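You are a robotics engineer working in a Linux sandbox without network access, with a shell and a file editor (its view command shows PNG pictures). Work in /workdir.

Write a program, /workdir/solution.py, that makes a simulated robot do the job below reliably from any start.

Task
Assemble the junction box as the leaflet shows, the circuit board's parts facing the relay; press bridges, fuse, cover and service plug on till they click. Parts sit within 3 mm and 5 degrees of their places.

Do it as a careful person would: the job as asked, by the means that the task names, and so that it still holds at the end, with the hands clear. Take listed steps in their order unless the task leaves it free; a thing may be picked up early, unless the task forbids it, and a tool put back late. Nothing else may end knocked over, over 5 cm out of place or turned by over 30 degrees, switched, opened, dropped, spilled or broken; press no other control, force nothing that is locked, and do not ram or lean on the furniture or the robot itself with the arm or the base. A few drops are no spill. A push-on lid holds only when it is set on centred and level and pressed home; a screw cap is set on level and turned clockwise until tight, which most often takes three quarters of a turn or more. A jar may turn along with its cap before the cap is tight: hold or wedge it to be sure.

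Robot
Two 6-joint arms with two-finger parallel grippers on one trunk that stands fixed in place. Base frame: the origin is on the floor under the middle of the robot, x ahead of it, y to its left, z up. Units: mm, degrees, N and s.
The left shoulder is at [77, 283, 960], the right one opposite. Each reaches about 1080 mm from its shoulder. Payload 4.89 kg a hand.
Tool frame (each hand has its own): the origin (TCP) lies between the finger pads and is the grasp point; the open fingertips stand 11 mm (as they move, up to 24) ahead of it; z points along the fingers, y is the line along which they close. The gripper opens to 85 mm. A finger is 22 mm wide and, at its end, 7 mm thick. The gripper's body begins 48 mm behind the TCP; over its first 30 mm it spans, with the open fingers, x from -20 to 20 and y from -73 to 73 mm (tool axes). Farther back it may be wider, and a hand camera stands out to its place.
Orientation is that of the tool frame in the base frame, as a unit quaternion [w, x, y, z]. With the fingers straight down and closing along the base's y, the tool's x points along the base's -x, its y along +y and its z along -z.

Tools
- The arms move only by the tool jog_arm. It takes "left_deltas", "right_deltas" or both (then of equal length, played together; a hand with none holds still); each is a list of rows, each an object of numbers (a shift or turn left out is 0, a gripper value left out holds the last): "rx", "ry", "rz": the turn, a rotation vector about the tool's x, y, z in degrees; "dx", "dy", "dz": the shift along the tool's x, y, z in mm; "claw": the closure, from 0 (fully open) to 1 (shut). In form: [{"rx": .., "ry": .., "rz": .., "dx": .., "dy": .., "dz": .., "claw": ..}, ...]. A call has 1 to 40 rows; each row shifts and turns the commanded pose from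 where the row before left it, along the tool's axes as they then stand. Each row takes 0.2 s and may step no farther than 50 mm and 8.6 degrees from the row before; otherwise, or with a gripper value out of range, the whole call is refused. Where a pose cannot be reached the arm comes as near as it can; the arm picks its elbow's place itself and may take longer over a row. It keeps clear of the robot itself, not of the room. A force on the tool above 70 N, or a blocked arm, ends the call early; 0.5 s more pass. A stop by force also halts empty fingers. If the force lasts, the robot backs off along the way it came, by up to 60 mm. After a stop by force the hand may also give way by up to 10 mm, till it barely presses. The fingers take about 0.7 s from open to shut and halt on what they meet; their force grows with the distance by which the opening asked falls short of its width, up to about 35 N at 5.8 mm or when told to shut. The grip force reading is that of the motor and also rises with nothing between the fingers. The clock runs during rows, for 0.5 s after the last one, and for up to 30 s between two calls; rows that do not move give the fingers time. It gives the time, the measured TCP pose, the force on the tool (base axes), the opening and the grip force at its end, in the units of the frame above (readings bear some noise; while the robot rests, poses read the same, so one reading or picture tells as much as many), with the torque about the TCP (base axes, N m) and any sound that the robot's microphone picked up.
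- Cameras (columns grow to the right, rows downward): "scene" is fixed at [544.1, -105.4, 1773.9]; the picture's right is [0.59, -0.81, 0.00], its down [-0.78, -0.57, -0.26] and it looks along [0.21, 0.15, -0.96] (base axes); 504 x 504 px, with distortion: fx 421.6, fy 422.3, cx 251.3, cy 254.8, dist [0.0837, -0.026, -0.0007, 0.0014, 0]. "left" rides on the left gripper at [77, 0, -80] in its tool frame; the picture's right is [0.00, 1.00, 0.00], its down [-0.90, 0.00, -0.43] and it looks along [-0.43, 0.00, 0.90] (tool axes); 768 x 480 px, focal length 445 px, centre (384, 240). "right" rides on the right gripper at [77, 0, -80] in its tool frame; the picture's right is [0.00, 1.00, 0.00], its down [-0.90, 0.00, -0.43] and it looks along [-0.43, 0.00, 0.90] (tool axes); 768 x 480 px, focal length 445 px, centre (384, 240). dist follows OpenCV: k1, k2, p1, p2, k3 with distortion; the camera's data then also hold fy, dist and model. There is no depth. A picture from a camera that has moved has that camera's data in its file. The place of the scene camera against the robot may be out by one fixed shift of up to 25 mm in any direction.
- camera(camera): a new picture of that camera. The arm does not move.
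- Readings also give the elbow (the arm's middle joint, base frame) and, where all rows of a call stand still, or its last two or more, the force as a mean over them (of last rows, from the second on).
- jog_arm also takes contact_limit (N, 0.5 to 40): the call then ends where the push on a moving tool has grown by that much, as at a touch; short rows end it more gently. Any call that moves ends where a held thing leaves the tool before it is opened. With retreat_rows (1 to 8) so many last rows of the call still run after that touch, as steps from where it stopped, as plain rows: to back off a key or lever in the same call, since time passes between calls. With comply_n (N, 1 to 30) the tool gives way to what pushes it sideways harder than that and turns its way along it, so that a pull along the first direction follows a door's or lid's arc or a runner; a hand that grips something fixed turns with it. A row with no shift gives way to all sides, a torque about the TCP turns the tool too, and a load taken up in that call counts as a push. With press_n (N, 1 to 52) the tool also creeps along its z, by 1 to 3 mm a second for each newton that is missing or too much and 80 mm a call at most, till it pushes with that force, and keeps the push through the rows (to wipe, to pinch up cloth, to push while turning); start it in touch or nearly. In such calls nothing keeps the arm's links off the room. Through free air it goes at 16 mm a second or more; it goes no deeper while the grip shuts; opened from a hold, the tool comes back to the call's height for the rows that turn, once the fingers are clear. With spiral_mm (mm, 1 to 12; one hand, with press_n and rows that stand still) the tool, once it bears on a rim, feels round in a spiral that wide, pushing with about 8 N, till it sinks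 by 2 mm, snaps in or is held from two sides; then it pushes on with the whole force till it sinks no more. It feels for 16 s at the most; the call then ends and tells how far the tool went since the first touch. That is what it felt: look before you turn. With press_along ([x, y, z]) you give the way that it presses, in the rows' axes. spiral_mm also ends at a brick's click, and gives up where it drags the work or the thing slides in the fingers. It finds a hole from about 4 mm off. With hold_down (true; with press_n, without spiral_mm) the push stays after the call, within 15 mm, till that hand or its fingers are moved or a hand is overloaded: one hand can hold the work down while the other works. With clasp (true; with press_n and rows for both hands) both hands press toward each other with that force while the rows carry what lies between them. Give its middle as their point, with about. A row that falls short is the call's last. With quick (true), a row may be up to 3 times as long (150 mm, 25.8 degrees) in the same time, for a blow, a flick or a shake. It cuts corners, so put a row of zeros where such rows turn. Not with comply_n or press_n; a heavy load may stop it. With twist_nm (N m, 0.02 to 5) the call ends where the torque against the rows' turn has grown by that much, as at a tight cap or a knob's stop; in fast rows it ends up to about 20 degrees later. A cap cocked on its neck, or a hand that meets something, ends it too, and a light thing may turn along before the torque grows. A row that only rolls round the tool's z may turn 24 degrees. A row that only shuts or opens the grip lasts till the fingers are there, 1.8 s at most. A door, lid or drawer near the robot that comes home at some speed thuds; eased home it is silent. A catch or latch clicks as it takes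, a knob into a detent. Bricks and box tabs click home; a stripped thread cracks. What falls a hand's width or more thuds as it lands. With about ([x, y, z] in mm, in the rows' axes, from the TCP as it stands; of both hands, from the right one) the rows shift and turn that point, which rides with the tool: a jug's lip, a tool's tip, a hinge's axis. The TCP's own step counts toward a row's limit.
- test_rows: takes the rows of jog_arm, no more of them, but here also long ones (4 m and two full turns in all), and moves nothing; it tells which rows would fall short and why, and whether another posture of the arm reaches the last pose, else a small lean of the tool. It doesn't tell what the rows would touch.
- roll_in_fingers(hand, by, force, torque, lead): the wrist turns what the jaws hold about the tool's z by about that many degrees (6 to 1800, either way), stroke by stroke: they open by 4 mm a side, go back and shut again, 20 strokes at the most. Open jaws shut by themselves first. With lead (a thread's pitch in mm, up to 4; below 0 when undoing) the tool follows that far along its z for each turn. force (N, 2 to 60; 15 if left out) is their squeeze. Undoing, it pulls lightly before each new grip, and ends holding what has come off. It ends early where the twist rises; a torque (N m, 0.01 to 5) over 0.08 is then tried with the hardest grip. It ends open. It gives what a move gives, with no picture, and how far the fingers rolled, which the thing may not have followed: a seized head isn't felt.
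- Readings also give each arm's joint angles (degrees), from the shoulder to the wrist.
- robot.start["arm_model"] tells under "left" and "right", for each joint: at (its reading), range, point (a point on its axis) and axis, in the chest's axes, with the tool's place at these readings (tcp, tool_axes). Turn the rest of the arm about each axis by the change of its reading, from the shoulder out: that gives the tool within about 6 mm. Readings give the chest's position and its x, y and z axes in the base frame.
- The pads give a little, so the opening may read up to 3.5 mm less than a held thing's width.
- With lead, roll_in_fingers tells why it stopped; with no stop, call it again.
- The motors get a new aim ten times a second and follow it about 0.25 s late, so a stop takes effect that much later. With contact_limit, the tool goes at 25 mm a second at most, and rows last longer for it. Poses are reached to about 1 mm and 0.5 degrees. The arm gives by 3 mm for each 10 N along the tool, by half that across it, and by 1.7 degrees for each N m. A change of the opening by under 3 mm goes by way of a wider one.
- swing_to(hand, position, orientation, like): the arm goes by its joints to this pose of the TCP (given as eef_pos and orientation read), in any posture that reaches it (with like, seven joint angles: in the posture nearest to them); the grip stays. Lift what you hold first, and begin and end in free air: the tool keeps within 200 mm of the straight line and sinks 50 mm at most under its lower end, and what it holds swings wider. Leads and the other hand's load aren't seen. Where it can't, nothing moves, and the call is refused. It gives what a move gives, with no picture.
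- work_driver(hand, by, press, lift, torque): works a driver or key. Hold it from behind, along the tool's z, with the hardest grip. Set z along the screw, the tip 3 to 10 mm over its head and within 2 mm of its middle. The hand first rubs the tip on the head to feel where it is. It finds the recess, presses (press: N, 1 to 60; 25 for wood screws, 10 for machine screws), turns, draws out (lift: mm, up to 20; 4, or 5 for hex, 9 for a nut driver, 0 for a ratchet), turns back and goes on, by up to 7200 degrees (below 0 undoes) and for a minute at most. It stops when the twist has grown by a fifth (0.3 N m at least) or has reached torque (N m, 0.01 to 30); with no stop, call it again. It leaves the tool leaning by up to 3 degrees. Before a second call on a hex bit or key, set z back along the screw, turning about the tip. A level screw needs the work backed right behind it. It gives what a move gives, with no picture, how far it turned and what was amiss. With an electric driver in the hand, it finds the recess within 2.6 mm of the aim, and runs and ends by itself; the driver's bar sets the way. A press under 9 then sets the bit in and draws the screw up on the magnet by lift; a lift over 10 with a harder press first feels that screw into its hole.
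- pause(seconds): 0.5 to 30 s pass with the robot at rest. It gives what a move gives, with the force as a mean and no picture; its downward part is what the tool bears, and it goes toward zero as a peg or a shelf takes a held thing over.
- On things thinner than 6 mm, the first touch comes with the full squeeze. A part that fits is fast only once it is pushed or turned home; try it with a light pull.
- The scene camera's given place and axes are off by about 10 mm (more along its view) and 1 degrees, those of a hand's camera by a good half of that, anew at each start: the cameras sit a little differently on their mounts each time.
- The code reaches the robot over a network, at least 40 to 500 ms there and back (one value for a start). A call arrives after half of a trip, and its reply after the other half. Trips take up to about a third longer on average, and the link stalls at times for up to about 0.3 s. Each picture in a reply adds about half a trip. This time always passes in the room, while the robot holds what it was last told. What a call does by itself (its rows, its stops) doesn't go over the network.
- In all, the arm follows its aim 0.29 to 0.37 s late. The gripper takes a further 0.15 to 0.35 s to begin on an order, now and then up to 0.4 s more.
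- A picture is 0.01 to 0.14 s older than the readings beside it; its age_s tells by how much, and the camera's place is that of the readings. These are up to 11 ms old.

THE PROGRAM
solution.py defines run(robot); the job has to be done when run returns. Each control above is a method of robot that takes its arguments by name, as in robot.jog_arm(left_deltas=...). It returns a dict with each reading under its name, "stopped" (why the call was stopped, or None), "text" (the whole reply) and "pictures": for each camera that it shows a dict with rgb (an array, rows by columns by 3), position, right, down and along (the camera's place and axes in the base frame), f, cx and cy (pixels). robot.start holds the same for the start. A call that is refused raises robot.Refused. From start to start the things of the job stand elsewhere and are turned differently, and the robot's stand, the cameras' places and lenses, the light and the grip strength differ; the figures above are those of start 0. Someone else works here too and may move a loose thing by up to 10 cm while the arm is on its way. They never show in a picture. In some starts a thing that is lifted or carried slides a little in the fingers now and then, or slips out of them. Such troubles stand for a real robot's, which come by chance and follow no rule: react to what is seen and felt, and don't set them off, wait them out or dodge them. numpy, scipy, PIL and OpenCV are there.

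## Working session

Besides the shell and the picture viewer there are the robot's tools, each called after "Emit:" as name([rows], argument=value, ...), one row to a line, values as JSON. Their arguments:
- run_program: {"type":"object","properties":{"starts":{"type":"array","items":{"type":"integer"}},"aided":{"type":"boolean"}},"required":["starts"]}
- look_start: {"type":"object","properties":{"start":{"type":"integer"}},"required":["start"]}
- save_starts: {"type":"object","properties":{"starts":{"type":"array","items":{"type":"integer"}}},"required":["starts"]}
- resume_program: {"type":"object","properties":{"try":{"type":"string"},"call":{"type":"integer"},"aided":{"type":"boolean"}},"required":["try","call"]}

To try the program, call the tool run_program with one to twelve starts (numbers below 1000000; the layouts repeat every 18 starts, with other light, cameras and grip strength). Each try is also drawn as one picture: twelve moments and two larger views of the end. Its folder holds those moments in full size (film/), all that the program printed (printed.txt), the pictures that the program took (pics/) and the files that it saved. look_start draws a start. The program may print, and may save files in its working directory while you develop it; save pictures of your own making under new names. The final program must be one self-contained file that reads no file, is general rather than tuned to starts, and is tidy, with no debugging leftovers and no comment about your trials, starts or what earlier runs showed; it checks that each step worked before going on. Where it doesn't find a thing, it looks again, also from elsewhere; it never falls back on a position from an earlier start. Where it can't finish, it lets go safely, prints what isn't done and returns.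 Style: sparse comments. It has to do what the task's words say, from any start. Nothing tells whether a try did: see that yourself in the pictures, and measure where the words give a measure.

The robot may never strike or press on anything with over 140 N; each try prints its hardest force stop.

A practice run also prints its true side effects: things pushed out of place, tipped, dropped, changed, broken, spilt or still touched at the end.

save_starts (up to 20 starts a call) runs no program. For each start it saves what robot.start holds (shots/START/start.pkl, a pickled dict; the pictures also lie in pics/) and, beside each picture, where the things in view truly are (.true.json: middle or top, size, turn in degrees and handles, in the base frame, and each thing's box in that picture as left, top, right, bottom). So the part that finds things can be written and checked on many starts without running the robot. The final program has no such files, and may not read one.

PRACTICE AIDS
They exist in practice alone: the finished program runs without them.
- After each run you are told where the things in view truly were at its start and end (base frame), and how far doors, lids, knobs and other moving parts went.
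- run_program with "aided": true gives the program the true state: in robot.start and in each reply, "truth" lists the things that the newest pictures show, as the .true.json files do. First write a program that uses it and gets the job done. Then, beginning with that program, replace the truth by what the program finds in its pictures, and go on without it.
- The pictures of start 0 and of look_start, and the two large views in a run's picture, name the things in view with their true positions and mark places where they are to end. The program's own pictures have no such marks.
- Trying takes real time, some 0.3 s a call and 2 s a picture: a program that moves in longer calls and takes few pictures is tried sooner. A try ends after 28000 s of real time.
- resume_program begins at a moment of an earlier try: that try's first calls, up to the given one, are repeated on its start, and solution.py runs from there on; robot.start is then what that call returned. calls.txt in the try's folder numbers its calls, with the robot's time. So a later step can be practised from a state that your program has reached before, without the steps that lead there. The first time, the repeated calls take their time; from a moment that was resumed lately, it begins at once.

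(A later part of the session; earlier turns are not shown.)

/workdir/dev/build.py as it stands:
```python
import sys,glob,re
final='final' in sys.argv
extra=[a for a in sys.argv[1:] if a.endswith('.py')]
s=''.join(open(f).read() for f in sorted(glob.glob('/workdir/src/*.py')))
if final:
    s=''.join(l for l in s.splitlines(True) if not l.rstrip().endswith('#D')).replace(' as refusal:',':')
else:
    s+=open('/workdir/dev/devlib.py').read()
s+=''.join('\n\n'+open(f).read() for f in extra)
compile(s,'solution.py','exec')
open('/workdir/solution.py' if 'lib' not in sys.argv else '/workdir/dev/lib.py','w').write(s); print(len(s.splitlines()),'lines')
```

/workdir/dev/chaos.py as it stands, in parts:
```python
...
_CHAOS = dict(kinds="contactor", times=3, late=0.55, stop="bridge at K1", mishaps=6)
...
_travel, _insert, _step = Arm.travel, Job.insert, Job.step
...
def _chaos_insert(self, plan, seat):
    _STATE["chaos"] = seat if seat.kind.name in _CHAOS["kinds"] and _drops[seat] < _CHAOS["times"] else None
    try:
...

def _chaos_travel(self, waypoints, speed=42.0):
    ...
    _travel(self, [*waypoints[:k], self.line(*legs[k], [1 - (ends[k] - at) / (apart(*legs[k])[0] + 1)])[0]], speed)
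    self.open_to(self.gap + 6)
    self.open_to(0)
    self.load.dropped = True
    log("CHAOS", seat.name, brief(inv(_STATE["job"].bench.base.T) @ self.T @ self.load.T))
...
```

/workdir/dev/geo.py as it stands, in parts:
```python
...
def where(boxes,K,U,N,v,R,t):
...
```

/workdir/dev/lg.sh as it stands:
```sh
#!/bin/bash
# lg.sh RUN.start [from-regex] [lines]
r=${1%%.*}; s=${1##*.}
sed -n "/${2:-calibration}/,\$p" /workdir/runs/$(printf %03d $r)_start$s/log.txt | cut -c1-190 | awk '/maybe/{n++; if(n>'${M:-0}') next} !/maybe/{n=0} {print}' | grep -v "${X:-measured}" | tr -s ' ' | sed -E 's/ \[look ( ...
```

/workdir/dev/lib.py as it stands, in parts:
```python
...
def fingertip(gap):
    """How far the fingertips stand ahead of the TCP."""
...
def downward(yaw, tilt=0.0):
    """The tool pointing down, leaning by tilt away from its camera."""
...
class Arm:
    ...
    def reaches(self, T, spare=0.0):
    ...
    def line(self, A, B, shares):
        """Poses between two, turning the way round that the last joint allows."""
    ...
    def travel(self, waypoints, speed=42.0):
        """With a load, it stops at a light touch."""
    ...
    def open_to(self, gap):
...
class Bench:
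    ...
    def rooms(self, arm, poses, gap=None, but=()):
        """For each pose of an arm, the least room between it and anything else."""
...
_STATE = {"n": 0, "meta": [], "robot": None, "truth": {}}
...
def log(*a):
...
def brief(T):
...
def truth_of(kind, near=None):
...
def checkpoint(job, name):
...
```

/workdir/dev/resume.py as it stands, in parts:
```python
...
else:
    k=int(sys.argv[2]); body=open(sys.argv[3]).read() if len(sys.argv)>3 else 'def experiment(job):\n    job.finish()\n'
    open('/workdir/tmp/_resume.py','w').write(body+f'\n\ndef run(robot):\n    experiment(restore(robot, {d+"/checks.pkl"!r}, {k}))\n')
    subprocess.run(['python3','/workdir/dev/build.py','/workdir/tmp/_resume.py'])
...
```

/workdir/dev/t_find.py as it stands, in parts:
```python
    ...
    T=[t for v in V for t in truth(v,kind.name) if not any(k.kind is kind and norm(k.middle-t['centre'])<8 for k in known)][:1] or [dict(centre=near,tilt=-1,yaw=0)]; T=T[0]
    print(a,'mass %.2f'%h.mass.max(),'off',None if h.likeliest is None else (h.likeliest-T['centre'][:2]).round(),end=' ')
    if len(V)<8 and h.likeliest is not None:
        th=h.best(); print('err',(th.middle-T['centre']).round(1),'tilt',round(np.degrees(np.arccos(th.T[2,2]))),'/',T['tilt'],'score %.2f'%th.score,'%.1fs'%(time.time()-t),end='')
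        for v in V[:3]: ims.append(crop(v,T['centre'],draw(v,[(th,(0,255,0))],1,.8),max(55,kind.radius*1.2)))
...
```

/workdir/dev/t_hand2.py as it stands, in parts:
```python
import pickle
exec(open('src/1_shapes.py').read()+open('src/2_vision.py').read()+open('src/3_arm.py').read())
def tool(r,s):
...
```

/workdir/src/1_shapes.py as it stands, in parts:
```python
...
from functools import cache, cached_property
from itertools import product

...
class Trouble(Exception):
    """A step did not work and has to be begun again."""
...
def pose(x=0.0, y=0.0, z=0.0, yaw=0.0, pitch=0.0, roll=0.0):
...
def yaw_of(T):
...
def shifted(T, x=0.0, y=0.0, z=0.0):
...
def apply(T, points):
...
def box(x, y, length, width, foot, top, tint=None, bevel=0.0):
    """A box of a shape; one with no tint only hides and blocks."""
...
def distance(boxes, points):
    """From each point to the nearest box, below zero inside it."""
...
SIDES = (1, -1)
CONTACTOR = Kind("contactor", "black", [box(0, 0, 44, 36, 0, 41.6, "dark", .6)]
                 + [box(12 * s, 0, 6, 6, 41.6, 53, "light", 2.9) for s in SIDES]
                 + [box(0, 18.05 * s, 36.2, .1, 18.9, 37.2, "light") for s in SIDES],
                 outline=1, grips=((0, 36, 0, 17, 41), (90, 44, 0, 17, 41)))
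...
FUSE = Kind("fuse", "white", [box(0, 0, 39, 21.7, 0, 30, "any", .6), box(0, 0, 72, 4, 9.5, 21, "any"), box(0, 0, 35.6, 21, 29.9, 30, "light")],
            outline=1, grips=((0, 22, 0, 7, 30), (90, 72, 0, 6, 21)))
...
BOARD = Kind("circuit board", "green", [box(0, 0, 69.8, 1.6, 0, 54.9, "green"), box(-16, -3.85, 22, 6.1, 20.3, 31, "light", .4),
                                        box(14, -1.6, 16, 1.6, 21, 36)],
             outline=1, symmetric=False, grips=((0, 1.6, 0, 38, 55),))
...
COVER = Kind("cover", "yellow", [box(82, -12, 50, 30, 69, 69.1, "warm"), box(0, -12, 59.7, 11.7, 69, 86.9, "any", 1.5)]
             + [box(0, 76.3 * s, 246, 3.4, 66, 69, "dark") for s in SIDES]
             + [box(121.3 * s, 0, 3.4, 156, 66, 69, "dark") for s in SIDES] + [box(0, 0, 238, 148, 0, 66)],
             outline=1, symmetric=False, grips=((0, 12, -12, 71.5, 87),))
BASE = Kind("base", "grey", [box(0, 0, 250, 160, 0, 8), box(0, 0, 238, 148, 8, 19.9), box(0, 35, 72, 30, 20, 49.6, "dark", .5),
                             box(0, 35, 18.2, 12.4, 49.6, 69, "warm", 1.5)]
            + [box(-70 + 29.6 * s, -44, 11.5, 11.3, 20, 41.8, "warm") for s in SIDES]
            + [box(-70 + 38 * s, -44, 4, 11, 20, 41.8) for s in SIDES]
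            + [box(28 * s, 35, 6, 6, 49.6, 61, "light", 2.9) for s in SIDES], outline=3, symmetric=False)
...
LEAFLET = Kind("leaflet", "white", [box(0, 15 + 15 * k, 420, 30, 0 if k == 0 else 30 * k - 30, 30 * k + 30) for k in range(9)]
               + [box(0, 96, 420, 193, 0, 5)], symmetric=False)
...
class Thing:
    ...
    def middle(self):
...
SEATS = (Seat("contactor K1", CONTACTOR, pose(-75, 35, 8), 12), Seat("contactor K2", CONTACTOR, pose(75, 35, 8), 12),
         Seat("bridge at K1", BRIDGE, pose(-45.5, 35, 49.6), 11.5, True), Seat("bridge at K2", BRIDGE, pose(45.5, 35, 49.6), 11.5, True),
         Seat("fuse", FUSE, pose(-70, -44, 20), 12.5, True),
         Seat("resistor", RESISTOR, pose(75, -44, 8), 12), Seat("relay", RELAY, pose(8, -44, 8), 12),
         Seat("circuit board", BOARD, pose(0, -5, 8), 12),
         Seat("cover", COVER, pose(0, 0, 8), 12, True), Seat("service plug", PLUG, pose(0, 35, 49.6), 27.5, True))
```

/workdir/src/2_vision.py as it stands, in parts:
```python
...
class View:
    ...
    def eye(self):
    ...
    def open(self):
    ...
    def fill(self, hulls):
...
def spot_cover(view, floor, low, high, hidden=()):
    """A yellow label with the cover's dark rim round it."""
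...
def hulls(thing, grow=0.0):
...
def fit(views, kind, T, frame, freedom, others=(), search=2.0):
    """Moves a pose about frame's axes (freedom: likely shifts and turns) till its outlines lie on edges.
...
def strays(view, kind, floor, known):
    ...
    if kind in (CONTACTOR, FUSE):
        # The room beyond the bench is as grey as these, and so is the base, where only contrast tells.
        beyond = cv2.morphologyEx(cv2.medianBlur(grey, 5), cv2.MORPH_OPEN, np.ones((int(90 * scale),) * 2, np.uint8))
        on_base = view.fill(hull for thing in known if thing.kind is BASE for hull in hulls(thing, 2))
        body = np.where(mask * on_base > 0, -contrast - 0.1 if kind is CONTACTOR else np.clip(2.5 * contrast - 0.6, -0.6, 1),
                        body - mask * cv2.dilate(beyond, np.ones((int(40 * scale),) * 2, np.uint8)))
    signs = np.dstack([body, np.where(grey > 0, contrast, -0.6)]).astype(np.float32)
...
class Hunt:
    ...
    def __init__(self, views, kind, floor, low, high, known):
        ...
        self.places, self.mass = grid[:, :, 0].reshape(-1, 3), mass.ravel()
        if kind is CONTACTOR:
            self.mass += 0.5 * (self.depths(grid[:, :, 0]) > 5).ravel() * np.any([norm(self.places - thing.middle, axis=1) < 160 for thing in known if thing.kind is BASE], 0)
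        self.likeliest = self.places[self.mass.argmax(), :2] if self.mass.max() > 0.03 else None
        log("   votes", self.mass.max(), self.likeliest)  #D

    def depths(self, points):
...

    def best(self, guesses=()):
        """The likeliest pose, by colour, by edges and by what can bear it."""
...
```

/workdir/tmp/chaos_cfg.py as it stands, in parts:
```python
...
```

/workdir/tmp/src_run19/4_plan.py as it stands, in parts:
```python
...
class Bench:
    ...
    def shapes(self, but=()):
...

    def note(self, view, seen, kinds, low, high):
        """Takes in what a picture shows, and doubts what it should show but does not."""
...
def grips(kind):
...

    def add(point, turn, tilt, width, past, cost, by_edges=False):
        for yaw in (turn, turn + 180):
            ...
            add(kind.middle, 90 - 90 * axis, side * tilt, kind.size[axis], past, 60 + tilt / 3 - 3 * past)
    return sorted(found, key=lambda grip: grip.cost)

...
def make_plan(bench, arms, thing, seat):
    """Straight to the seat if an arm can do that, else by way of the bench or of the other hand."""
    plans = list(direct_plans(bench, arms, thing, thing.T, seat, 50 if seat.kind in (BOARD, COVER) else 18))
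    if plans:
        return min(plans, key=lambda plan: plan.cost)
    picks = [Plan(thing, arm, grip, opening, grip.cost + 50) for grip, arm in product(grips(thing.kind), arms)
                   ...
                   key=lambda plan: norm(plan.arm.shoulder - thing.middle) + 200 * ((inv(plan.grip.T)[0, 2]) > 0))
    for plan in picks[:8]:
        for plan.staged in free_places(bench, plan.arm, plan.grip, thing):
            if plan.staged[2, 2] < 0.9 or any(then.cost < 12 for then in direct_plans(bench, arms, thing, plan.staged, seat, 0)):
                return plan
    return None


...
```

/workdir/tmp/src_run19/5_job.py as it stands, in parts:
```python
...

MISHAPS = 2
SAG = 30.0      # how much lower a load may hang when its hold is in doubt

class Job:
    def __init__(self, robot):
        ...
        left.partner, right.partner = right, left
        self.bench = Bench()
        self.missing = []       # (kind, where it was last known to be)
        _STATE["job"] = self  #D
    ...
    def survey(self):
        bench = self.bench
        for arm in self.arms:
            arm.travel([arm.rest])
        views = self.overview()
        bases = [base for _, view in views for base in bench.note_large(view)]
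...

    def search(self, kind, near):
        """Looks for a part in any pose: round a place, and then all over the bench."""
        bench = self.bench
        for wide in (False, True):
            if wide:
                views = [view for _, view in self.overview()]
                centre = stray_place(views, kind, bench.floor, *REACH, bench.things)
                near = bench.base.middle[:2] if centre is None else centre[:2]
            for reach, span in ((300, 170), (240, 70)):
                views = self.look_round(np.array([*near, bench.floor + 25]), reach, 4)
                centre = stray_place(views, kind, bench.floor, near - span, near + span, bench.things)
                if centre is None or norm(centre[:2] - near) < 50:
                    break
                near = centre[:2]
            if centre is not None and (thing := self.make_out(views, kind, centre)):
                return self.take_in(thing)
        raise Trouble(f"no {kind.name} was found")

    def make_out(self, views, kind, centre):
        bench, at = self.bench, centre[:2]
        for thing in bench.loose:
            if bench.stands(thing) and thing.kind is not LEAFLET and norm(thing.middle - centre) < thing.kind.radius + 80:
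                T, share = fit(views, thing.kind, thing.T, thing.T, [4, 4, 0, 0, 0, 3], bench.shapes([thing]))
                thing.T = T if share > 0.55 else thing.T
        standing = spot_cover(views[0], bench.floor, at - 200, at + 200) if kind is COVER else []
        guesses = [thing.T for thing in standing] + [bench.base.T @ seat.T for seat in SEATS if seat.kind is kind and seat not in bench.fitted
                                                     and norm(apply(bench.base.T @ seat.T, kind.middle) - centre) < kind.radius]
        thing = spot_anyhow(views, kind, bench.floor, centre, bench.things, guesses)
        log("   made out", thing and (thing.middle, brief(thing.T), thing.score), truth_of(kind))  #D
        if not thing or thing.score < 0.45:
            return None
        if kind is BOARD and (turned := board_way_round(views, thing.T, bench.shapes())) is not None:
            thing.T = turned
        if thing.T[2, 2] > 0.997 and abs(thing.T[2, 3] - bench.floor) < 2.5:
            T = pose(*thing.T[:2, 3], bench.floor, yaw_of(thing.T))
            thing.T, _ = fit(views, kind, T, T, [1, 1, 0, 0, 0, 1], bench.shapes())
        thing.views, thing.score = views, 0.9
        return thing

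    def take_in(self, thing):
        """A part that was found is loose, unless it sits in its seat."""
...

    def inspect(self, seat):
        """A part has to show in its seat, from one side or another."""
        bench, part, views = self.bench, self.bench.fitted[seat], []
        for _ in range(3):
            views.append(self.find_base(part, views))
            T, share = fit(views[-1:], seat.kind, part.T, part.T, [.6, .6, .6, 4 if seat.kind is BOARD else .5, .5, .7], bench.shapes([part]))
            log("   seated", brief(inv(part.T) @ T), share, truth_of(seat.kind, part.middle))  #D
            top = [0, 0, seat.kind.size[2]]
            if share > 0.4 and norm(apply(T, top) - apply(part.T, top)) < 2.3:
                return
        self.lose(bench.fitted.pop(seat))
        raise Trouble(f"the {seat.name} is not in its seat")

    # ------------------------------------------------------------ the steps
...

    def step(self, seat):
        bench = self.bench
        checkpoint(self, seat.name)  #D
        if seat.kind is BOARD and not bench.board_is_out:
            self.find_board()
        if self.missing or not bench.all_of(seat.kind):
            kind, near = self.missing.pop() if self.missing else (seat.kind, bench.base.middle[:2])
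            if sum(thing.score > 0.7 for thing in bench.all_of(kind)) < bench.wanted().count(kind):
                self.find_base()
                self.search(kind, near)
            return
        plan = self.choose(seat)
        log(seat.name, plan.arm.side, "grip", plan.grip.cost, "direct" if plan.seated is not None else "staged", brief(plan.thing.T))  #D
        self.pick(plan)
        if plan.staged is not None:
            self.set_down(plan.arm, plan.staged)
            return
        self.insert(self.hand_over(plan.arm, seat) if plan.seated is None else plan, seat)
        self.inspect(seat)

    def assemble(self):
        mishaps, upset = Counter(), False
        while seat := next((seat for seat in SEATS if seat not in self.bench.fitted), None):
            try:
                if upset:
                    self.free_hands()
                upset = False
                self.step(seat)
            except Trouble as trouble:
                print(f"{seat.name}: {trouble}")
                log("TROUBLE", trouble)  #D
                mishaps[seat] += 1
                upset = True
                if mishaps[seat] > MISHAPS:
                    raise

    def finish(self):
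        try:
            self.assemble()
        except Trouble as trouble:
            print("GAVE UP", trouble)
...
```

View /workdir/tmp/a.png

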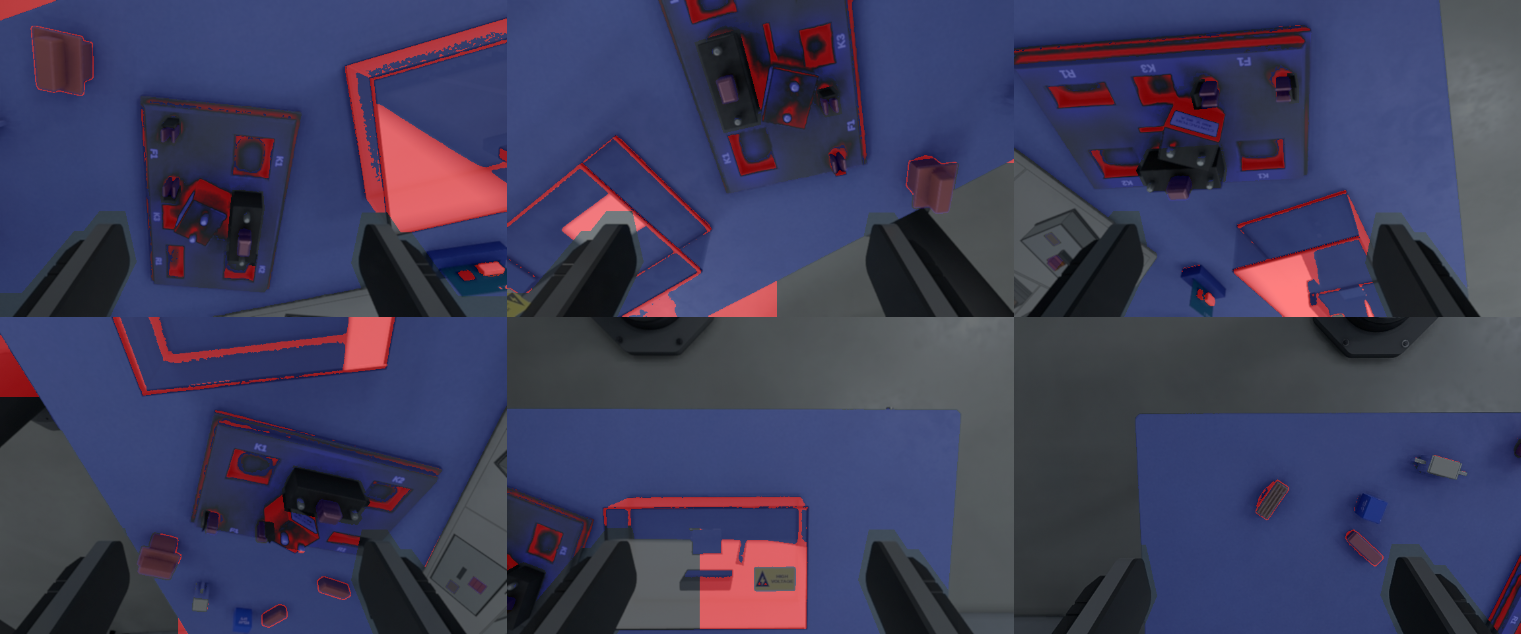

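```bash
cd /workdir; cp -r src tmp/src_ctx5_start; python3 - <<'E'
import re
def sub(f,a,b,n=1):
    s=open(f).read(); assert s.count(a)>=1,(f,a); open(f,'w').write(s.replace(a,b,n))
V='src/2_vision.py'
sub(V,'''        on_base = view.fill(hull for thing in known if thing.kind is BASE for hull in hulls(thing, 2))
        body = np.where(mask * on_base > 0, -contrast - 0.1 if kind is CONTACTOR else np.clip(2.5 * contrast - 0.6, -0.6, 1),
''','''        base, cover = (view.fill(hull for thing in known if thing.kind is large for hull in hulls(thing, 2)) for large in (BASE, COVER))
        body = np.where(mask * (base + cover * (light > -0.2)) > 0, -contrast - 0.1 if kind is CONTACTOR else np.clip(2.5 * contrast - 0.6, -0.6, 1),
''')
sub(V,"and so is the base, where only contrast tells.","and so are the base and glare on the cover, where only contrast tells.")
sub(V,'''        if kind is CONTACTOR:
            self.mass += 0.5 * (self.depths(grid[:, :, 0]) > 5).ravel() * np.any([norm(self.places - thing.middle, axis=1) < 160 for thing in known if thing.kind is BASE], 0)
        self.likeliest = self.places[self.mass.argmax(), :2] if self.mass.max() > 0.03 else None
        log("   votes", self.mass.max(), self.likeliest)  #D
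''','''        for base in (thing for thing in known if thing.kind is BASE and kind is CONTACTOR):
            self.mass += 0.5 * (distance(BASE.boxes[:1], apply(inv(base.T), self.places)) < 5)

    def rule_out(self, place, radius):
        self.mass[norm(self.places[:, :2] - place[:2], axis=1) < radius] = 0

    def likely_places(self):
        while self.mass.max() > 0.03:
            yield (place := self.places[self.mass.argmax(), :2])
            self.rule_out(place, 130)

    def find(self, guesses):
        """The part, if it shows well enough; where one place proves false, the next is tried."""
        for _ in range(3):
            if self.mass.max() > 0.03:
                thing = self.best(guesses)
                if thing.score > 0.42:
                    return thing
                self.rule_out(thing.middle, 60)
        return None
''')
sub(V,"def best(self, guesses=()):","def best(self, guesses):")

J='src/5_job.py'
s=open(J).read()
a=s.index('    def search(self, kind, near):'); b=s.index('    def take_in(self, thing):')
s=s[:a]+'''    def search(self, kind, near):
        """Looks for a part in any pose: round a place, and then wherever the bench shows its colour."""
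        bench = self.bench
        if self.search_round(kind, near):
            return
        views = [view for _, view in self.overview()]
        for view in views:
            bench.note_large(view)
            bench.note_small(view, *REACH)
        places = Hunt(views, kind, bench.floor, *REACH, bench.things).likely_places()
        if not bench.has_all(kind) and not any(self.search_round(kind, place) for place in islice(places, 4)):
            raise Trouble(f"no {kind.name} was found")

    def search_round(self, kind, near):
        bench = self.bench
        homes = [shifted(bench.base.T @ seat.T, z=seat.entry * share) for seat in SEATS for share in (0, 0.6)
                 if seat.kind is kind and seat not in bench.fitted]
        guesses = [T for T in homes if norm(T[:2, 3] - near) < 80]
        for reach, span in ((300, 170), (240, 70)) if kind is not COVER else ((380, 260), (340, 160)):
            views = self.look_round(np.array([*near, bench.floor + 25]), reach, 4)
            bench.refresh(views, near, span)
            if kind is COVER:
                guesses += [thing.T for view in views for thing in spot_cover(view, bench.floor, near - span, near + span)][:2]
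            thing = Hunt(views, kind, bench.floor, near - span, near + span, bench.things).find(guesses)
            log("   made out", thing and (thing.middle, brief(thing.T), round(float(thing.score), 2)), truth_of(kind))  #D
            if not thing:
                return False
            if norm(thing.middle[:2] - near) < 60 and thing.score > 0.55:
                break
            near, guesses = thing.middle[:2], [thing.T]
        if kind is BOARD and (turned := board_way_round(views, thing.T, bench.shapes())) is not None:
            thing.T = turned
        if thing.T[2, 2] > 0.997 and abs(thing.T[2, 3] - bench.floor) < 2.5:
            T = pose(*thing.T[:2, 3], bench.floor, yaw_of(thing.T))
            thing.T, _ = fit(views, kind, T, T, [1, 1, 0, 0, 0, 1], bench.shapes())
        thing.views, thing.score = views, 0.9
        self.take_in(thing)
        return True

'''+s[b:]
a=s.index('    def step(self, seat):')
s=s[:a]+'''    def step(self, seat):
        bench = self.bench
        checkpoint(self, seat.name)  #D
        if seat.kind is BOARD and not bench.board_is_out:
            self.find_board()
        if self.missing or not bench.all_of(seat.kind):
            kind, near = self.missing.pop() if self.missing else (seat.kind, bench.base.middle[:2])
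            if not bench.has_all(kind):
                self.find_base()
                self.search(kind, near)
            return
        if seat.kind is COVER and bench.stands(bench.all_of(COVER)[0]):
            self.inspect(*bench.fitted)
        plan = self.choose(seat)
        log(seat.name, plan.arm.side, "grip", plan.grip.cost, "direct" if plan.seated is not None else "staged", brief(plan.thing.T))  #D
        self.pick(plan)
        if plan.staged is not None:
            self.set_down(plan.arm, plan.staged)
            return
        self.insert(self.hand_over(plan.arm, seat) if plan.seated is None else plan, seat)
        self.inspect(seat)

    def attempt(self, action, *arguments):
        """Whether an action went through; after a mishap the hands are freed first."""
        try:
            if self.upset:
                self.free_hands()
                self.upset = False
            action(*arguments)
        except (Trouble, self.robot.Refused) as trouble:
            print(f"Mishap: {trouble}")
            log("TROUBLE", trouble)  #D
            self.upset = True
        return not self.upset

    def open_seats(self):
        return [seat for seat in SEATS if seat not in self.bench.fitted]

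    def assemble(self):
        steps = Counter()
        while (seats := self.open_seats()) and steps[seats[0]] < MOST_STEPS:
            steps[seats[0]] += 1
            self.attempt(self.step, seats[0])

    def withdraw(self):
        for arm in self.arms:
            self.move(arm, arm.rest)

    def finish(self):
        """Leaves the hands empty and clear, and tells what is not done."""
        self.upset |= any(arm.load for arm in self.arms)
        any(self.attempt(self.withdraw) for _ in range(4))
        seats = self.open_seats()
        print("Not done: " + ", ".join(seat.name for seat in seats) if seats else "The junction box is assembled.")


def run(robot):
    job = Job(robot)
    try:
        if any(job.attempt(job.survey) for _ in range(3)):
            job.assemble()
    except (ArithmeticError, LookupError, ValueError, cv2.error) as error:
        raise  #D
        print(f"Stopped: {error!r}")
    job.finish()
'''
open(J,'w').write(s)
sub(J,'MISHAPS = 2\n','MOST_STEPS = 16  # for one seat\n')
sub(J,'''        self.bench = Bench()
''','''        self.robot, self.bench = robot, Bench()
        self.upset = False
''')
sub(J,'''    def inspect(self, seat):
        """A part has to show in its seat, from one side or another."""
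        bench, part, views = self.bench, self.bench.fitted[seat], []
        for _ in range(3):
            views.append(self.find_base(part, views))
            T, share = fit(views[-1:], seat.kind, part.T, part.T, [.6, .6, .6, 4 if seat.kind is BOARD else .5, .5, .7], bench.shapes([part]))
            log("   seated", brief(inv(part.T) @ T), share, truth_of(seat.kind, part.middle))  #D
            top = [0, 0, seat.kind.size[2]]
            if share > 0.4 and norm(apply(T, top) - apply(part.T, top)) < 2.3:
                return
        self.lose(bench.fitted.pop(seat))
        raise Trouble(f"the {seat.name} is not in its seat")
''','''    def shows_seated(self, seat, view):
        part, top = self.bench.fitted[seat], [0, 0, seat.kind.size[2]]
        T, share = fit([view], seat.kind, part.T, part.T, [.6, .6, .6, 4 if seat.kind is BOARD else .5, .5, .7], self.bench.shapes([part]))
        log("   seated", seat.name, brief(inv(part.T) @ T), share, truth_of(seat.kind, part.middle))  #D
        return share > 0.4 and norm(apply(T, top) - apply(part.T, top)) < 2.3

    def inspect(self, *seats):
        """Each part has to show in its seat, from one side or another."""
        bench, views = self.bench, []
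        for seat in sorted(seats, key=lambda seat: seat.kind is not BOARD):
            own = []
            while not any(self.shows_seated(seat, view) for view in own[-1:] or views):
                if len(own) == 3:
                    self.lose(bench.fitted.pop(seat))
                    raise Trouble(f"the {seat.name} is not in its seat")
                own.append(self.find_base(bench.fitted[seat], own))
            views += own
''')
sub(J,'''        bench = self.bench
        for arm in self.arms:
            arm.travel([arm.rest])
''','''        bench = self.bench
        for arm in self.arms:
            arm.travel([shifted(arm.aim, z=max(arm.rest[2, 3] - 100 - arm.aim[2, 3], 0)), arm.rest])
''')
sub('src/1_shapes.py','from itertools import product','from itertools import islice, product')
sub('src/1_shapes.py','''+ [box(121.3 * s, 0, 3.4, 156, 66, 69, "dark") for s in SIDES] + [box(0, 0, 238, 148, 0, 66)],''',
'''+ [box(121.3 * s, 0, 3.4, 156, 66, 69, "dark") for s in SIDES] + [box(0, 0, 238, 148, 63, 66)]
             + [box(0, 76.3 * s, 246, 3.4, 0, 66) for s in SIDES] + [box(121.3 * s, 0, 3.4, 156, 0, 66) for s in SIDES],''')

P='src/4_plan.py'
sub(P,'''    def note(self, view, seen''','''    def has_all(self, kind):
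        return sum(thing.score > 0.7 for thing in self.all_of(kind)) >= self.wanted().count(kind)

    def refresh(self, views, near, span):
        """Follows standing things that may have been nudged."""
        for thing in self.loose:
            if self.stands(thing) and thing.kind is not LEAFLET and norm(thing.middle[:2] - near) < span:
                T, share = fit(views, thing.kind, thing.T, thing.T, [4, 4, 0, 0, 0, 3], self.shapes([thing]))
                thing.T = T if share > 0.55 else thing.T

    def note(self, view, seen''')
s=open(P).read()
a=s.index('    def add(point, turn, tilt'); b=s.index('    return sorted(found, key=lambda grip: grip.cost)')
s=s[:a]+'''    def add(frame, tilt, width, past, cost, lands=0, by_edges=False):
        """The fingers close along the frame's y; the face that lies at the tilt lands is on top when the part is set down."""
        for turned in (frame, frame @ pose(yaw=180)):
            T = turned @ downward(0, tilt) @ pose(z=past - fingertip(width))
            rest = pose(pitch=lands) @ inv(turned)
            rest = np.eye(4) if rest[2, 2] > 0.9 else shifted(rest, z=-apply(rest, kind.points)[:, 2].min())
            found.append(Grip(T, width, cost, fingertip(width) - apply(inv(T), kind.points)[:, 2].min(), rest, by_edges))

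    for (rank, (turn, width, y, foot, top)), tilt in product(enumerate(kind.grips), range(-56, 57, 8)):
        tip = foot + 11 * abs(np.sin(np.radians(tilt)))
        add(pose(0, y, (tip + top) / 2, turn), tilt, width, (top - tip) / 2 / np.cos(np.radians(tilt)), abs(tilt) + 2 * (tilt < 0) + 25 * rank)
    if kind is BOARD:
        for side in SIDES:
            add(pose(0, 0, kind.middle[2], 90), 90 * side, kind.size[0], EDGE_DEPTH, 100, 90 * side, True)
    elif kind is not COVER:
        # For a part on its side or on its head: grips that turn it a quarter upward, and ones that only move it into the open.
        for axis, side, past in product((0, 1), SIDES, (7, 3, 0, -2.5)):
            if past > 0 or axis or kind is not FUSE:
                for tilt, lands, cost in ((45, 0, 75), (57, 0, 79), (135, 90, 105), (147, 90, 109), (90, 90, 150), (110, 90, 170), (170, 180, 160)):
                    add(pose(*kind.middle, 90 - 90 * axis), side * tilt, kind.size[axis], past, cost - 3 * past, side * lands)
        for turn, tilt, past in product(range(0, 360, 90), (0, 20, -20), (7, 3, -2.5)):
            add(pose(*kind.middle, turn, roll=90), tilt, kind.size[2], past, 145 + abs(tilt) - 3 * past)
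'''+s[b:]
open(P,'w').write(s)
sub(P,'''    plans = list(direct_plans(bench, arms, thing, thing.T, seat, 50 if seat.kind in (BOARD, COVER) else 18))
    if plans:
''','''    plans = list(direct_plans(bench, arms, thing, thing.T, seat, 50 if seat.kind in (BOARD, COVER) else 18))
    if plans and (seat.kind is not COVER or bench.stands(thing)):
''')
sub(P,'''    for plan in picks[:8]:
        for plan.staged in free_places(bench, plan.arm, plan.grip, thing):
            if plan.staged[2, 2] < 0.9 or any(then.cost < 12 for then in direct_plans(bench, arms, thing, plan.staged, seat, 0)):
                return plan
    return None
''','''
    def leads_on(T):
        if T[2, 2] > 0.9:
            return any(then.cost < 12 + 30 * (seat.kind is COVER) for then in direct_plans(bench, arms, thing, T, seat, 18 * (seat.kind is COVER)))
        return any(takes(bench, arm, grip, T, thing) for grip in grips(thing.kind) if grip.rest[2, 2] > T[2, 2] + 0.5 for arm in arms)

    for plan in picks[:8]:
        for plan.staged in free_places(bench, plan.arm, plan.grip, thing):
            if leads_on(plan.staged):
                return plan
    return None
''')
sub('dev/resume.py',"    job.finish()\\n","    job.assemble()\\n    job.finish()\\n")
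sub('dev/t_find.py',"""    print(a,'mass %.2f'%h.mass.max(),'off',None if h.likeliest is None else (h.likeliest-T['centre'][:2]).round(),end=' ')
    if len(V)<8 and h.likeliest is not None:
        th=h.best(); print(""","""    print(a,'mass %.2f'%h.mass.max(),end=' ')
    if len(V)==8: print([(p-T['centre'][:2]).round().tolist() for p in islice(h.likely_places(),4)],end='')
    elif th:=h.find([]):
        print(""")
E
python3 dev/build.py lib; python3 dev/build.py; python3 dev/names.py; export OMP_NUM_THREADS=1; xargs -n 8 -P2 python3 dev/t_find.py < tmp/cases
```

```text
1990 lines
1990 lines
unused local area in patches
unused local least in blobs
unused local most in blobs
unused local middles in blobs
unused local areas in blobs
unused local side in spot_leaflet
unused local slope in spot_leaflet
unused local span in spot_cover
unused local likeness in spot_base
unused local thing in on_bench
unused local angles in on_bench
unused local tip in finger_boxes
unused local gap in hand_balls
unused local finger in hand_balls
unused local forearm in body
unused local but in shapes
unused local opening in make_plan
unused local readings in __init__
unused local slack in calibrate
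unused local mounts in misses
unused local base in misses
unused local view in hiding_base
unused local T in lift
unused local down in follow_slide
unused local kind in _truth
unused _time
unused restore
unused run
stored only set()
bridge:18.4:78-80 mass 1.70 err [-0.5 -0.4 -0.8] tilt 88 / 90 score 0.85 3.2s
circuit:15.6:73-75 mass 0.10 err [-0.1  0.2 -1.5] tilt 9 / 9 score 0.60 4.0s
cont:19.20:32-39 mass 1.23 [[-247.0, 10.0], [-247.0, -306.0], [-247.0, 257.0], [46.0, 24.0]]
cont:19.41:31-38 mass 1.40 [[8.0, 4.0], [458.0, 386.0], [174.0, 26.0], [166.0, -116.0]]
cont:18.16:27-34 mass 0.77 [[-124.0, 252.0], [198.0, 800.0], [4.0, -2.0], [-26.0, 402.0]]
cont:19.33:49-56 mass 0.84 [[14.0, -42.0], [321.0, 445.0], [-39.0, 78.0], [126.0, 25.0]]
cont:19.26:31-38 mass 0.72 [[14.0, -110.0], [-1.0, 25.0], [322.0, 505.0], [149.0, -110.0]]
cont:19.20:24-27 mass 0.76 err [0.4 0.7 0.7] tilt 1 / 0 score 0.69 8.8s
cont:19.26:23-26 mass 0.74 err [0.9 1.4 1.8] tilt 1 / 0 score 0.55 9.0s
cont:19.33:41-44 mass 0.74 err [1.4 0.8 0.4] tilt 0 / 0 score 0.56 8.2s
cont:18.8:23-25 mass 0.68 err [ 0.3 -1.2  0.2] tilt 1 / 0 score 0.67 6.9s
cont:19.41:23-26 mass 2.10 err [0.3 0.1 0. ] tilt 89 / 90 score 0.76 10.3s
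cont:19.33:23-26 mass 2.15 err [0.7 0.4 0.8] tilt 89 / 90 score 0.90 8.8s
cont:18.16:21-23 mass 1.30 err [-0.8 -1.1 -0. ] tilt 1 / 0 score 0.96 7.6s
cont:16.6:28-30 mass 1.46 err [-0.2 -0.9  0.5] tilt 0 / 0 score 0.98 5.9s
```

```bash
cd /workdir
python3 - <<'E'
s=open('dev/chaos.py').read()
s=s.replace('''    self.open_to(self.gap + 6)
''','''    if tilt := _CHAOS.get("tilt", 0) * rng.choice([-1, 1]):
        bench = _STATE["job"].bench
        for z, t in product((0, 15, 30, 45, 60), (tilt, -tilt)):
            T = shifted(self.aim, z=z) @ pose(**{_CHAOS.get("axis", "pitch"): t})
            if self.reaches(T) and bench.rooms(self, self.line(shifted(self.aim, z=z), T, [.5, 1])).min() > 6:
                _travel(self, [shifted(self.aim, z=z), T], speed)
                break
    self.open_to(min(self.gap + 14, 85))
''').replace('''    self.open_to(0)
''','').replace('''seat.kind.name in _CHAOS["kinds"]''','''seat.name in _CHAOS["kinds"]''')
open('dev/chaos.py','w').write(s)
E
echo '_CHAOS.update(kinds="bridge at K2,fuse,resistor,relay", times=1, late=0.2, tilt=50, axis="roll", stop="circuit board")' > tmp/chaos_cfg.py; python3 dev/build.py dev/chaos.py
```

```text
2046 lines
```

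Emit:
run_program(starts=[1,2,5], aided=true)

```text
start 1: the program ran to its end; ended at 1120 s after 450 calls; force stops 0; side effects: none; picture: runs/020_start1/film.png
truly, at the start (base frame, mm): junction box base middle [786.0, 34.0, 775.0], turned 10.0 degrees; black contactor middle [725.0, -294.0, 766.0], turned 169.0 degrees; black contactor middle [726.0, -219.0, 766.0], turned 75.0 degrees; blue relay middle [592.0, -1.0, 757.0], turned 122.0 degrees; gold resistor middle [783.0, -205.0, 754.0], turned -102.0 degrees; green circuit board middle [907.0, 208.0, 771.0], turned -89.0 degrees; white fuse middle [796.0, -117.0, 755.0], turned -13.0 degrees; copper bridge middle [646.0, -271.0, 749.0], turned 67.0 degrees; copper bridge middle [921.0, -183.0, 749.0], turned -91.0 degrees; clear cover middle [746.0, 312.0, 783.0], turned -88.0 degrees; orange service plug middle [600.0, 166.0, 765.0], turned -161.0 degrees
truly, at the end (base frame, mm): junction box base middle [786.0, 34.0, 775.0], turned 10.0 degrees; black contactor middle [707.0, 56.0, 774.0], turned -170.0 degrees; black contactor middle [855.0, 81.0, 774.0], turned 10.0 degrees; blue relay middle [802.0, -8.0, 765.0], turned -170.0 degrees; gold resistor middle [868.0, 4.0, 762.0], turned -170.0 degrees; green circuit board middle [907.0, 208.0, 771.0], turned -89.0 degrees; white fuse middle [724.0, -20.0, 775.0], turned 9.0 degrees; copper bridge middle [736.0, 61.0, 800.0], turned 10.0 degrees; copper bridge middle [825.0, 76.0, 800.0], turned -170.0 degrees; clear cover middle [746.0, 312.0, 783.0], turned -88.0 degrees; orange service plug middle [600.0, 166.0, 765.0], turned -161.0 degrees; board holder middle [912.0, 209.0, 748.0], turned -89.0 degrees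; leaflet middle [1074.0, 14.0, 873.0], turned -91.0 degrees
Mishap: the right arm was stopped: stopped in row 20 (right hand): the held thing left the tool; the commanded pose is now the measured one
Mishap: the bridge is not where it was
Mishap: the right arm was stopped: stopped in row 15 (right hand): the held thing left the tool; the commanded pose is now the measured one
Mishap: dropped on purpose
Mishap: dropped on purpose
Mishap: dropped on purpose
stopped as planned

start 2: the program ran to its end; ended at 874 s after 341 calls; force stops 0; side effects: none; picture: runs/020_start2/film.png
truly, at the start (base frame, mm): junction box base middle [659.0, 78.0, 775.0], turned -92.0 degrees; black contactor middle [629.0, -270.0, 766.0], turned 111.0 degrees; black contactor middle [632.0, -152.0, 766.0], turned 87.0 degrees; blue relay middle [462.0, 64.0, 757.0], turned 46.0 degrees; gold resistor middle [541.0, -298.0, 754.0], turned 16.0 degrees; green circuit board middle [786.0, 358.0, 771.0], turned -124.0 degrees; white fuse middle [482.0, -38.0, 755.0], turned 23.0 degrees; copper bridge middle [703.0, -189.0, 749.0], turned 59.0 degrees; copper bridge middle [482.0, -170.0, 749.0], turned 28.0 degrees; clear cover middle [568.0, 375.0, 783.0], turned -177.0 degrees; orange service plug middle [482.0, 137.0, 765.0], turned -67.0 degrees; board holder middle [790.0, 355.0, 748.0], turned -124.0 degrees
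truly, at the end (base frame, mm): junction box base middle [659.0, 78.0, 775.0], turned -92.0 degrees; black contactor middle [691.0, 3.0, 774.0], turned 88.0 degrees; black contactor middle [697.0, 152.0, 774.0], turned 88.0 degrees; blue relay middle [462.0, 64.0, 757.0], turned 46.0 degrees; gold resistor middle [541.0, -298.0, 754.0], turned 16.0 degrees; green circuit board middle [786.0, 358.0, 771.0], turned -124.0 degrees; white fuse middle [482.0, -38.0, 755.0], turned 23.0 degrees; copper bridge middle [720.0, -120.0, 748.0], turned 123.0 degrees; copper bridge middle [696.0, 123.0, 800.0], turned 88.0 degrees; clear cover middle [568.0, 375.0, 783.0], turned -177.0 degrees; orange service plug middle [482.0, 137.0, 765.0], turned -67.0 degrees
Mishap: dropped on purpose
Not done: bridge at K2, fuse, resistor, relay, circuit board, cover, service plug

start 5: the program ran to its end; ended at 359 s after 128 calls; force stops 0; side effects: none; picture: runs/020_start5/film.png
truly, at the start (base frame, mm): junction box base middle [710.0, 45.0, 775.0], turned -93.0 degrees; black contactor middle [562.0, 51.0, 766.0], turned 73.0 degrees; black contactor middle [843.0, 178.0, 766.0], turned -17.0 degrees; blue relay middle [644.0, -225.0, 757.0], turned 124.0 degrees; gold resistor middle [669.0, -304.0, 754.0], turned 176.0 degrees; green circuit board middle [873.0, 302.0, 771.0], turned -103.0 degrees; white fuse middle [563.0, 144.0, 755.0], turned -88.0 degrees; copper bridge middle [560.0, -180.0, 749.0], turned 149.0 degrees; copper bridge middle [564.0, -90.0, 749.0], turned 97.0 degrees; clear cover middle [751.0, 378.0, 783.0], turned -90.0 degrees; orange service plug middle [581.0, 394.0, 765.0], turned -179.0 degrees
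truly, at the end (base frame, mm): junction box base middle [709.0, 45.0, 775.0], turned -93.0 degrees; black contactor middle [749.0, 118.0, 774.0], turned 87.0 degrees; black contactor middle [739.0, -32.0, 774.0], turned -93.0 degrees; blue relay middle [644.0, -225.0, 757.0], turned 124.0 degrees; gold resistor middle [669.0, -304.0, 754.0], turned 176.0 degrees; green circuit board middle [873.0, 302.0, 771.0], turned -103.0 degrees; white fuse middle [563.0, 144.0, 755.0], turned -88.0 degrees; copper bridge middle [697.0, -61.0, 768.0], turned 109.0 degrees; copper bridge middle [747.0, 89.0, 800.0], turned 87.0 degrees; clear cover middle [751.0, 378.0, 783.0], turned -90.0 degrees; orange service plug middle [581.0, 394.0, 765.0], turned -179.0 degrees
Mishap: dropped on purpose
Mishap: there is no free way for the left arm
Mishap: there is no free way for the left arm
Mishap: there is no free way for the left arm
Mishap: there is no free way for the left arm
Mishap: there is no free way for the left arm
Mishap: there is no free way for the left arm
Mishap: there is no free way for the left arm
Mishap: there is no free way for the left arm
Mishap: there is no free way for the left arm
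Mishap: there is no free way for the left arm
Mishap: there is no free way for the left arm
Mishap: there is no free way for the left arm
Mishap: there is no free way for the left arm
Mishap: there is no free way for the left arm
Not done: bridge at K2, fuse, resistor, relay, circuit board, cover, service plug
```

```bash
cd /workdir; dev/lg.sh 20.2 CHAOS 26; echo; dev/lg.sh 20.5 CHAOS 14; echo; X='measured\|hover\|down\|hold\|lifted\|gap\|base' dev/lg.sh 20.1 TROUBLE 70
```

```text
CHAOS bridge at K2 [153. 62.7 70.7 166.5 0.1 -50.1]
TROUBLE dropped on purpose
#41  base [-0.2 -0.5 0. -0. 0. 0. ] 3
#42 #43 #44 #45  made out (array([727.62, -75.01, 747.89]), array([718.1, -73.4, 748. , -99.8, -0.8, -90.5]), 0.83) TRUE [([728.0, -76.0, 748.0], 80.0, 90), ([696.0, 123.0, 800.0], 88.0, 0)]
bridge at K2 left grip 136 staged [718.1 -73.4 748. -99.8 -0.8 -90.5]
#46 #47  gap 19.2 force [ 0.9 -0.8 0.2] off [-0.1 0.2 -0.2 0.3 -0.1 0. ]
#48  lifted None 19.2 [ 0.2 0.2 -0.2]
#49  hold 0.0 0.97 [0.97] TRUE [ 0.6 -0.6 -0.4] tilt 90
#50  hold 0.0 0.93 [0.93] TRUE [-0.1 -0.1 0.1] tilt 89
 set down [ 0.7 -0.1 -0.5 -0. 0.1 -0. ]
#51  base [ 0.2 0.5 0. -0. 0. 0. ] 3
#52 #53 #54 #55  made out (array([ 718.87, -120.05, 748.41]), array([ 710.9, -125.6, 748.3, -55.3, 0.2, -89.1]), 0.86) TRUE [([720.0, -121.0, 748.0], 125.0, 90), ([696.0, 123.0, 800.0], 88.0, 0)]
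bridge at K2 left grip 112.5 staged [ 710.9 -125.6 748.3 -55.3 0.2 -89.1]
#56 #57  gap 51.0 force [-0.3 0.1 -0.1] off [ 0.4 -0.2 -0.3 -0.1 -0.2 -0.1]
#58  lifted None 51.0 [-0.9 1.1 -0.7]
#59  hold 0.0 0.88 [0.88] TRUE [ 0.6 0.5 -0.2] tilt 90
#60  hold 0.0 0.87 [0.87] TRUE [ 0.1 0.1 -0.8] tilt 89
 set down [ 0.4 -0.3 0.2 0.2 -0.2 -0.1]
#61  base [ 0.3 0. 0. -0. 0. 0. ] 3
#62 #63 #64 #65  made out (array([ 719.86, -119.39, 748.62]), array([ 711.9, -124.9, 748.3, 124.6, -0.1, 88.2]), 0.86) TRUE [([720.0, -120.0, 748.0], 125.0, 90), ([696.0, 123.0, 800.0], 88.0, 0)]
bridge at K2 left grip 112.5 staged [ 711.9 -124.9 748.3 124.6 -0.1 88.2]
#66 #67  gap 51.3 force [ 0.1 0. -0.4] off [-0.2 0.3 0.2 0.2 -0.1 -0. ]
#68  lifted None 51.3 [-0.1 0.2 -0.8]
#69  hold 0.0 0.91 [0.91] TRUE [ 0.9 -0.5 0.2] tilt 90
#70  hold 0.0 0.95 [0.95] TRUE [ 0.9 -0.9 -0.1] tilt 93
 set down [-0.4 0.2 0.8 0.1 -0.2 0.1]

CHAOS bridge at K2 [ 113.1 -15.6 70.5 -154.5 -0. -50.1]
TROUBLE dropped on purpose
#40  base [-0.2 0.1 0. -0. 0. 0. ] 3
#41 #42 #43 #44  made out (array([696.28, -61.09, 768.6 ]), array([687.2, -64.3, 769.3, -70.6, 0.5, -94.3]), 0.86) TRUE [([697.0, -61.0, 768.0], 109.0, 90), ([747.0, 89.0, 800.0], 87.0, 0)]
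bridge at K2 left grip 86.5 staged [687.2 -64.3 769.3 -70.6 0.5 -94.3]
TROUBLE there is no free way for the left arm
bridge at K2 left grip 86.5 staged [687.2 -64.3 769.3 -70.6 0.5 -94.3]
TROUBLE there is no free way for the left arm
bridge at K2 left grip 86.5 staged [687.2 -64.3 769.3 -70.6 0.5 -94.3]
TROUBLE there is no free way for the left arm
bridge at K2 left grip 86.5 staged [687.2 -64.3 769.3 -70.6 0.5 -94.3]
TROUBLE there is no free way for the left arm
bridge at K2 left grip 86.5 staged [687.2 -64.3 769.3 -70.6 0.5 -94.3]
TROUBLE there is no free way for the left arm

#28 #29 #30 #31 #32  made out (array([826.97, 14.55, 786.97]), array([ 826.9, 14.4, 760.5, -155.5, -0.4, 0.2]), 0.64) TRUE [([707.0, 56.0, 774.0], -170.0, 0), ([827.0, 14.0, 786.0], 24.0, 0)]
contactor K2 left grip 0 direct [ 826.9 14.4 760.5 -155.5 -0.4 0.2]
#33 #34 #35 #36 #37 #38  seated contactor K2 [-0.5 0.4 0. 0. -0.3 -0.1] 0.96 TRUE [ 0.9 -0.5 -1.3] tilt 0
bridge at K1 right grip 0 direct [ 645.8 -271. 740.8 66.8 0. 0. ]
#39 #40 TROUBLE the bridge is not where it was
#41 #42 #43 #44 #45  made out (array([ 721.58, -322.54, 749.79]), array([ 721.7, -322.6, 740.1, 76.4, -0. , -0.7]), 0.92) TRUE [([721.0, -323.0, 750.0], 76.0, 0), ([921.0, -183.0, 749.0], -91.0, 0)]
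#46 #47 #48 #49  made out (array([ 721.3 , -322.66, 750.49]), array([ 721.2, -322.6, 740.8, 76.4, -0.1, 0.4]), 0.97) TRUE [([721.0, -323.0, 750.0], 76.0, 0), ([921.0, -183.0, 749.0], -91.0, 0)]
bridge at K1 right grip 0 direct [ 721.3 -322.7 740.8 76.4 0. 0. ]
#50 #51 #52 #53 #54 #55  seated bridge at K1 [ 0. -0.3 -0.1 0.1 0. -0.4] 0.98 TRUE [-0.7 0.1 -0.1] tilt 0
bridge at K2 right grip 8 direct [ 920.9 -182.5 740.8 89.4 0. 0. ]
#56 #57 #58 #59 #60 #61 #62 #63 #64  made out (array([854.31, 2.76, 770.2 ]), array([854.3, 2.7, 760.5, 32.5, -0. , -0.4]), 0.93) TRUE [([735.0, 61.0, 800.0], 10.0, 0), ([854.0, 3.0, 769.0], -148.0, 0)]
bridge at K2 left grip 0 direct [854.3 2.7 760.5 32.5 -0. -0.4]
#65 #66 #67 #68 #69 #70  seated bridge at K2 [-0.1 -0.3 -0.2 0.3 0. -0.3] 0.66 TRUE [-0.4 -0.7 -0.1] tilt 0
fuse right grip 0 direct [ 797.2 -117. 740.8 167.1 0. 0. ]
#71 #72 #73 #74 CHAOS fuse [-52.2 -50.9 64.8 173.4 -0.2 -50.1]
TROUBLE dropped on purpose
#75 #76 #77 #78 #79  made out (array([731.93, -32.38, 785.43]), array([ 738.9, -26.6, 773.5, -174.1, 32.3, -19.8]), 0.82) TRUE [([731.0, -33.0, 785.0], 5.0, 38)]
fuse right grip 0 direct [ 738.9 -26.6 773.5 -174.1 32.3 -19.8]
#80 #81 #82 #83 #84 #85  press 20 [-0.1 -0.2 0.1 -0.1 -0.2 -0.1] [0. 0.3 0. ] 22.1 13 (right hand): the force on the tool c snap
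#86  seated fuse [ 0.3 -0.5 0.4 0.1 0. -0.3] 0.73 TRUE [-1.3 0.8 -0.8] tilt 1
resistor right grip 0 direct [ 784.2 -204.8 740.8 77.7 0. 0. ]
#87 #88 #89 #90 CHAOS resistor [ 28.1 -170.6 46.3 36.1 -0.1 -50.1]
TROUBLE dropped on purpose
#91 #92 #93 #94 #95  made out (array([ 816.96, -104.3 , 749.77]), array([ 828.4, -112.3, 749.8, -124.9, -0. , 90.3]), 0.95) TRUE [([816.0, -105.0, 749.0], -125.0, 90)]
resistor right grip 136 staged [ 828.4 -112.3 749.8 -124.9 -0. 90.3]
#96 #97 #98 #99 #100 #101 #102 #103 #104 #105  made out (array([ 799.97, -119.9 , 749.36]), array([ 811.6, -127.7, 749.1, -124.1, -0.3, 89. ]), 0.89) TRUE [([799.0, -120.0, 749.0], -124.0, 90)]
resistor right grip 136 staged [ 811.6 -127.7 749.1 -124.1 -0.3 89. ]
#106 #107 #108 #109 #110 #111 #112 #113 #114 #115  made out (array([ 800.16, -119.96, 749.28]), array([ 811.8, -127.7, 749.3, -123.8, -0.3, 90.2]), 0.9) TRUE [([800.0, -120.0, 749.0], -124.0, 90)]
resistor left grip 136 staged [ 811.8 -127.7 749.3 -123.8 -0.3 90.2]
#116 #117 #118 #119 #120 #121 #122 #123 #124 #125  made out (array([ 800.25, -120.69, 749.37]), array([ 811.9, -128.4, 748.8, -123.4, 0.1, 87.5]), 0.91) TRUE [([800.0, -121.0, 749.0], -124.0, 90)]
resistor right grip 75 staged [ 811.9 -128.4 748.8 -123.4 0.1 87.5]
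#126 #127 #128 #129 #130 resistor right grip 0 direct [ 800. -120. 740.8 -168.5 0. 0. ]
#131 #132 #133 #134 #135 #136  seated resistor [ 0.1 -0.8 0.1 -0. 0. 0.3] 0.7 TRUE [-0.3 0.5 -0.8] tilt 0
relay left grip 0 direct [592.3 -0.8 740.8 121.6 0. 0. ]
#137 #138 #139 #140 CHAOS relay [-37.3 -63.7 80. 167.4 -0. 49.8]
TROUBLE dropped on purpose
#141 #142 #143 #144 #145  made out (array([ 673.46, -162.19, 757.27]), array([ 673.3, -162.3, 740.3, -68.5, -0.1, -0.5]), 0.79) TRUE [([673.0, -162.0, 757.0], 112.0, 180)]
#146 #147 #148 #149  made out (array([ 673.31, -161.79, 757.67]), array([ 673.3, -162. , 740.7, -68.3, -0.5, -0.3]), 1.0) TRUE [([673.0, -162.0, 757.0], 112.0, 180)]
relay right grip 0 direct [ 673.3 -161.8 740.8 -68.2 0. 0. ]
#150 #151 #152 #153 #154 #155  seated relay [-0.7 0.8 0.1 0. -0.3 -0.3] 0.57 TRUE [-0.2 -0.4 -0.8] tilt 180
```

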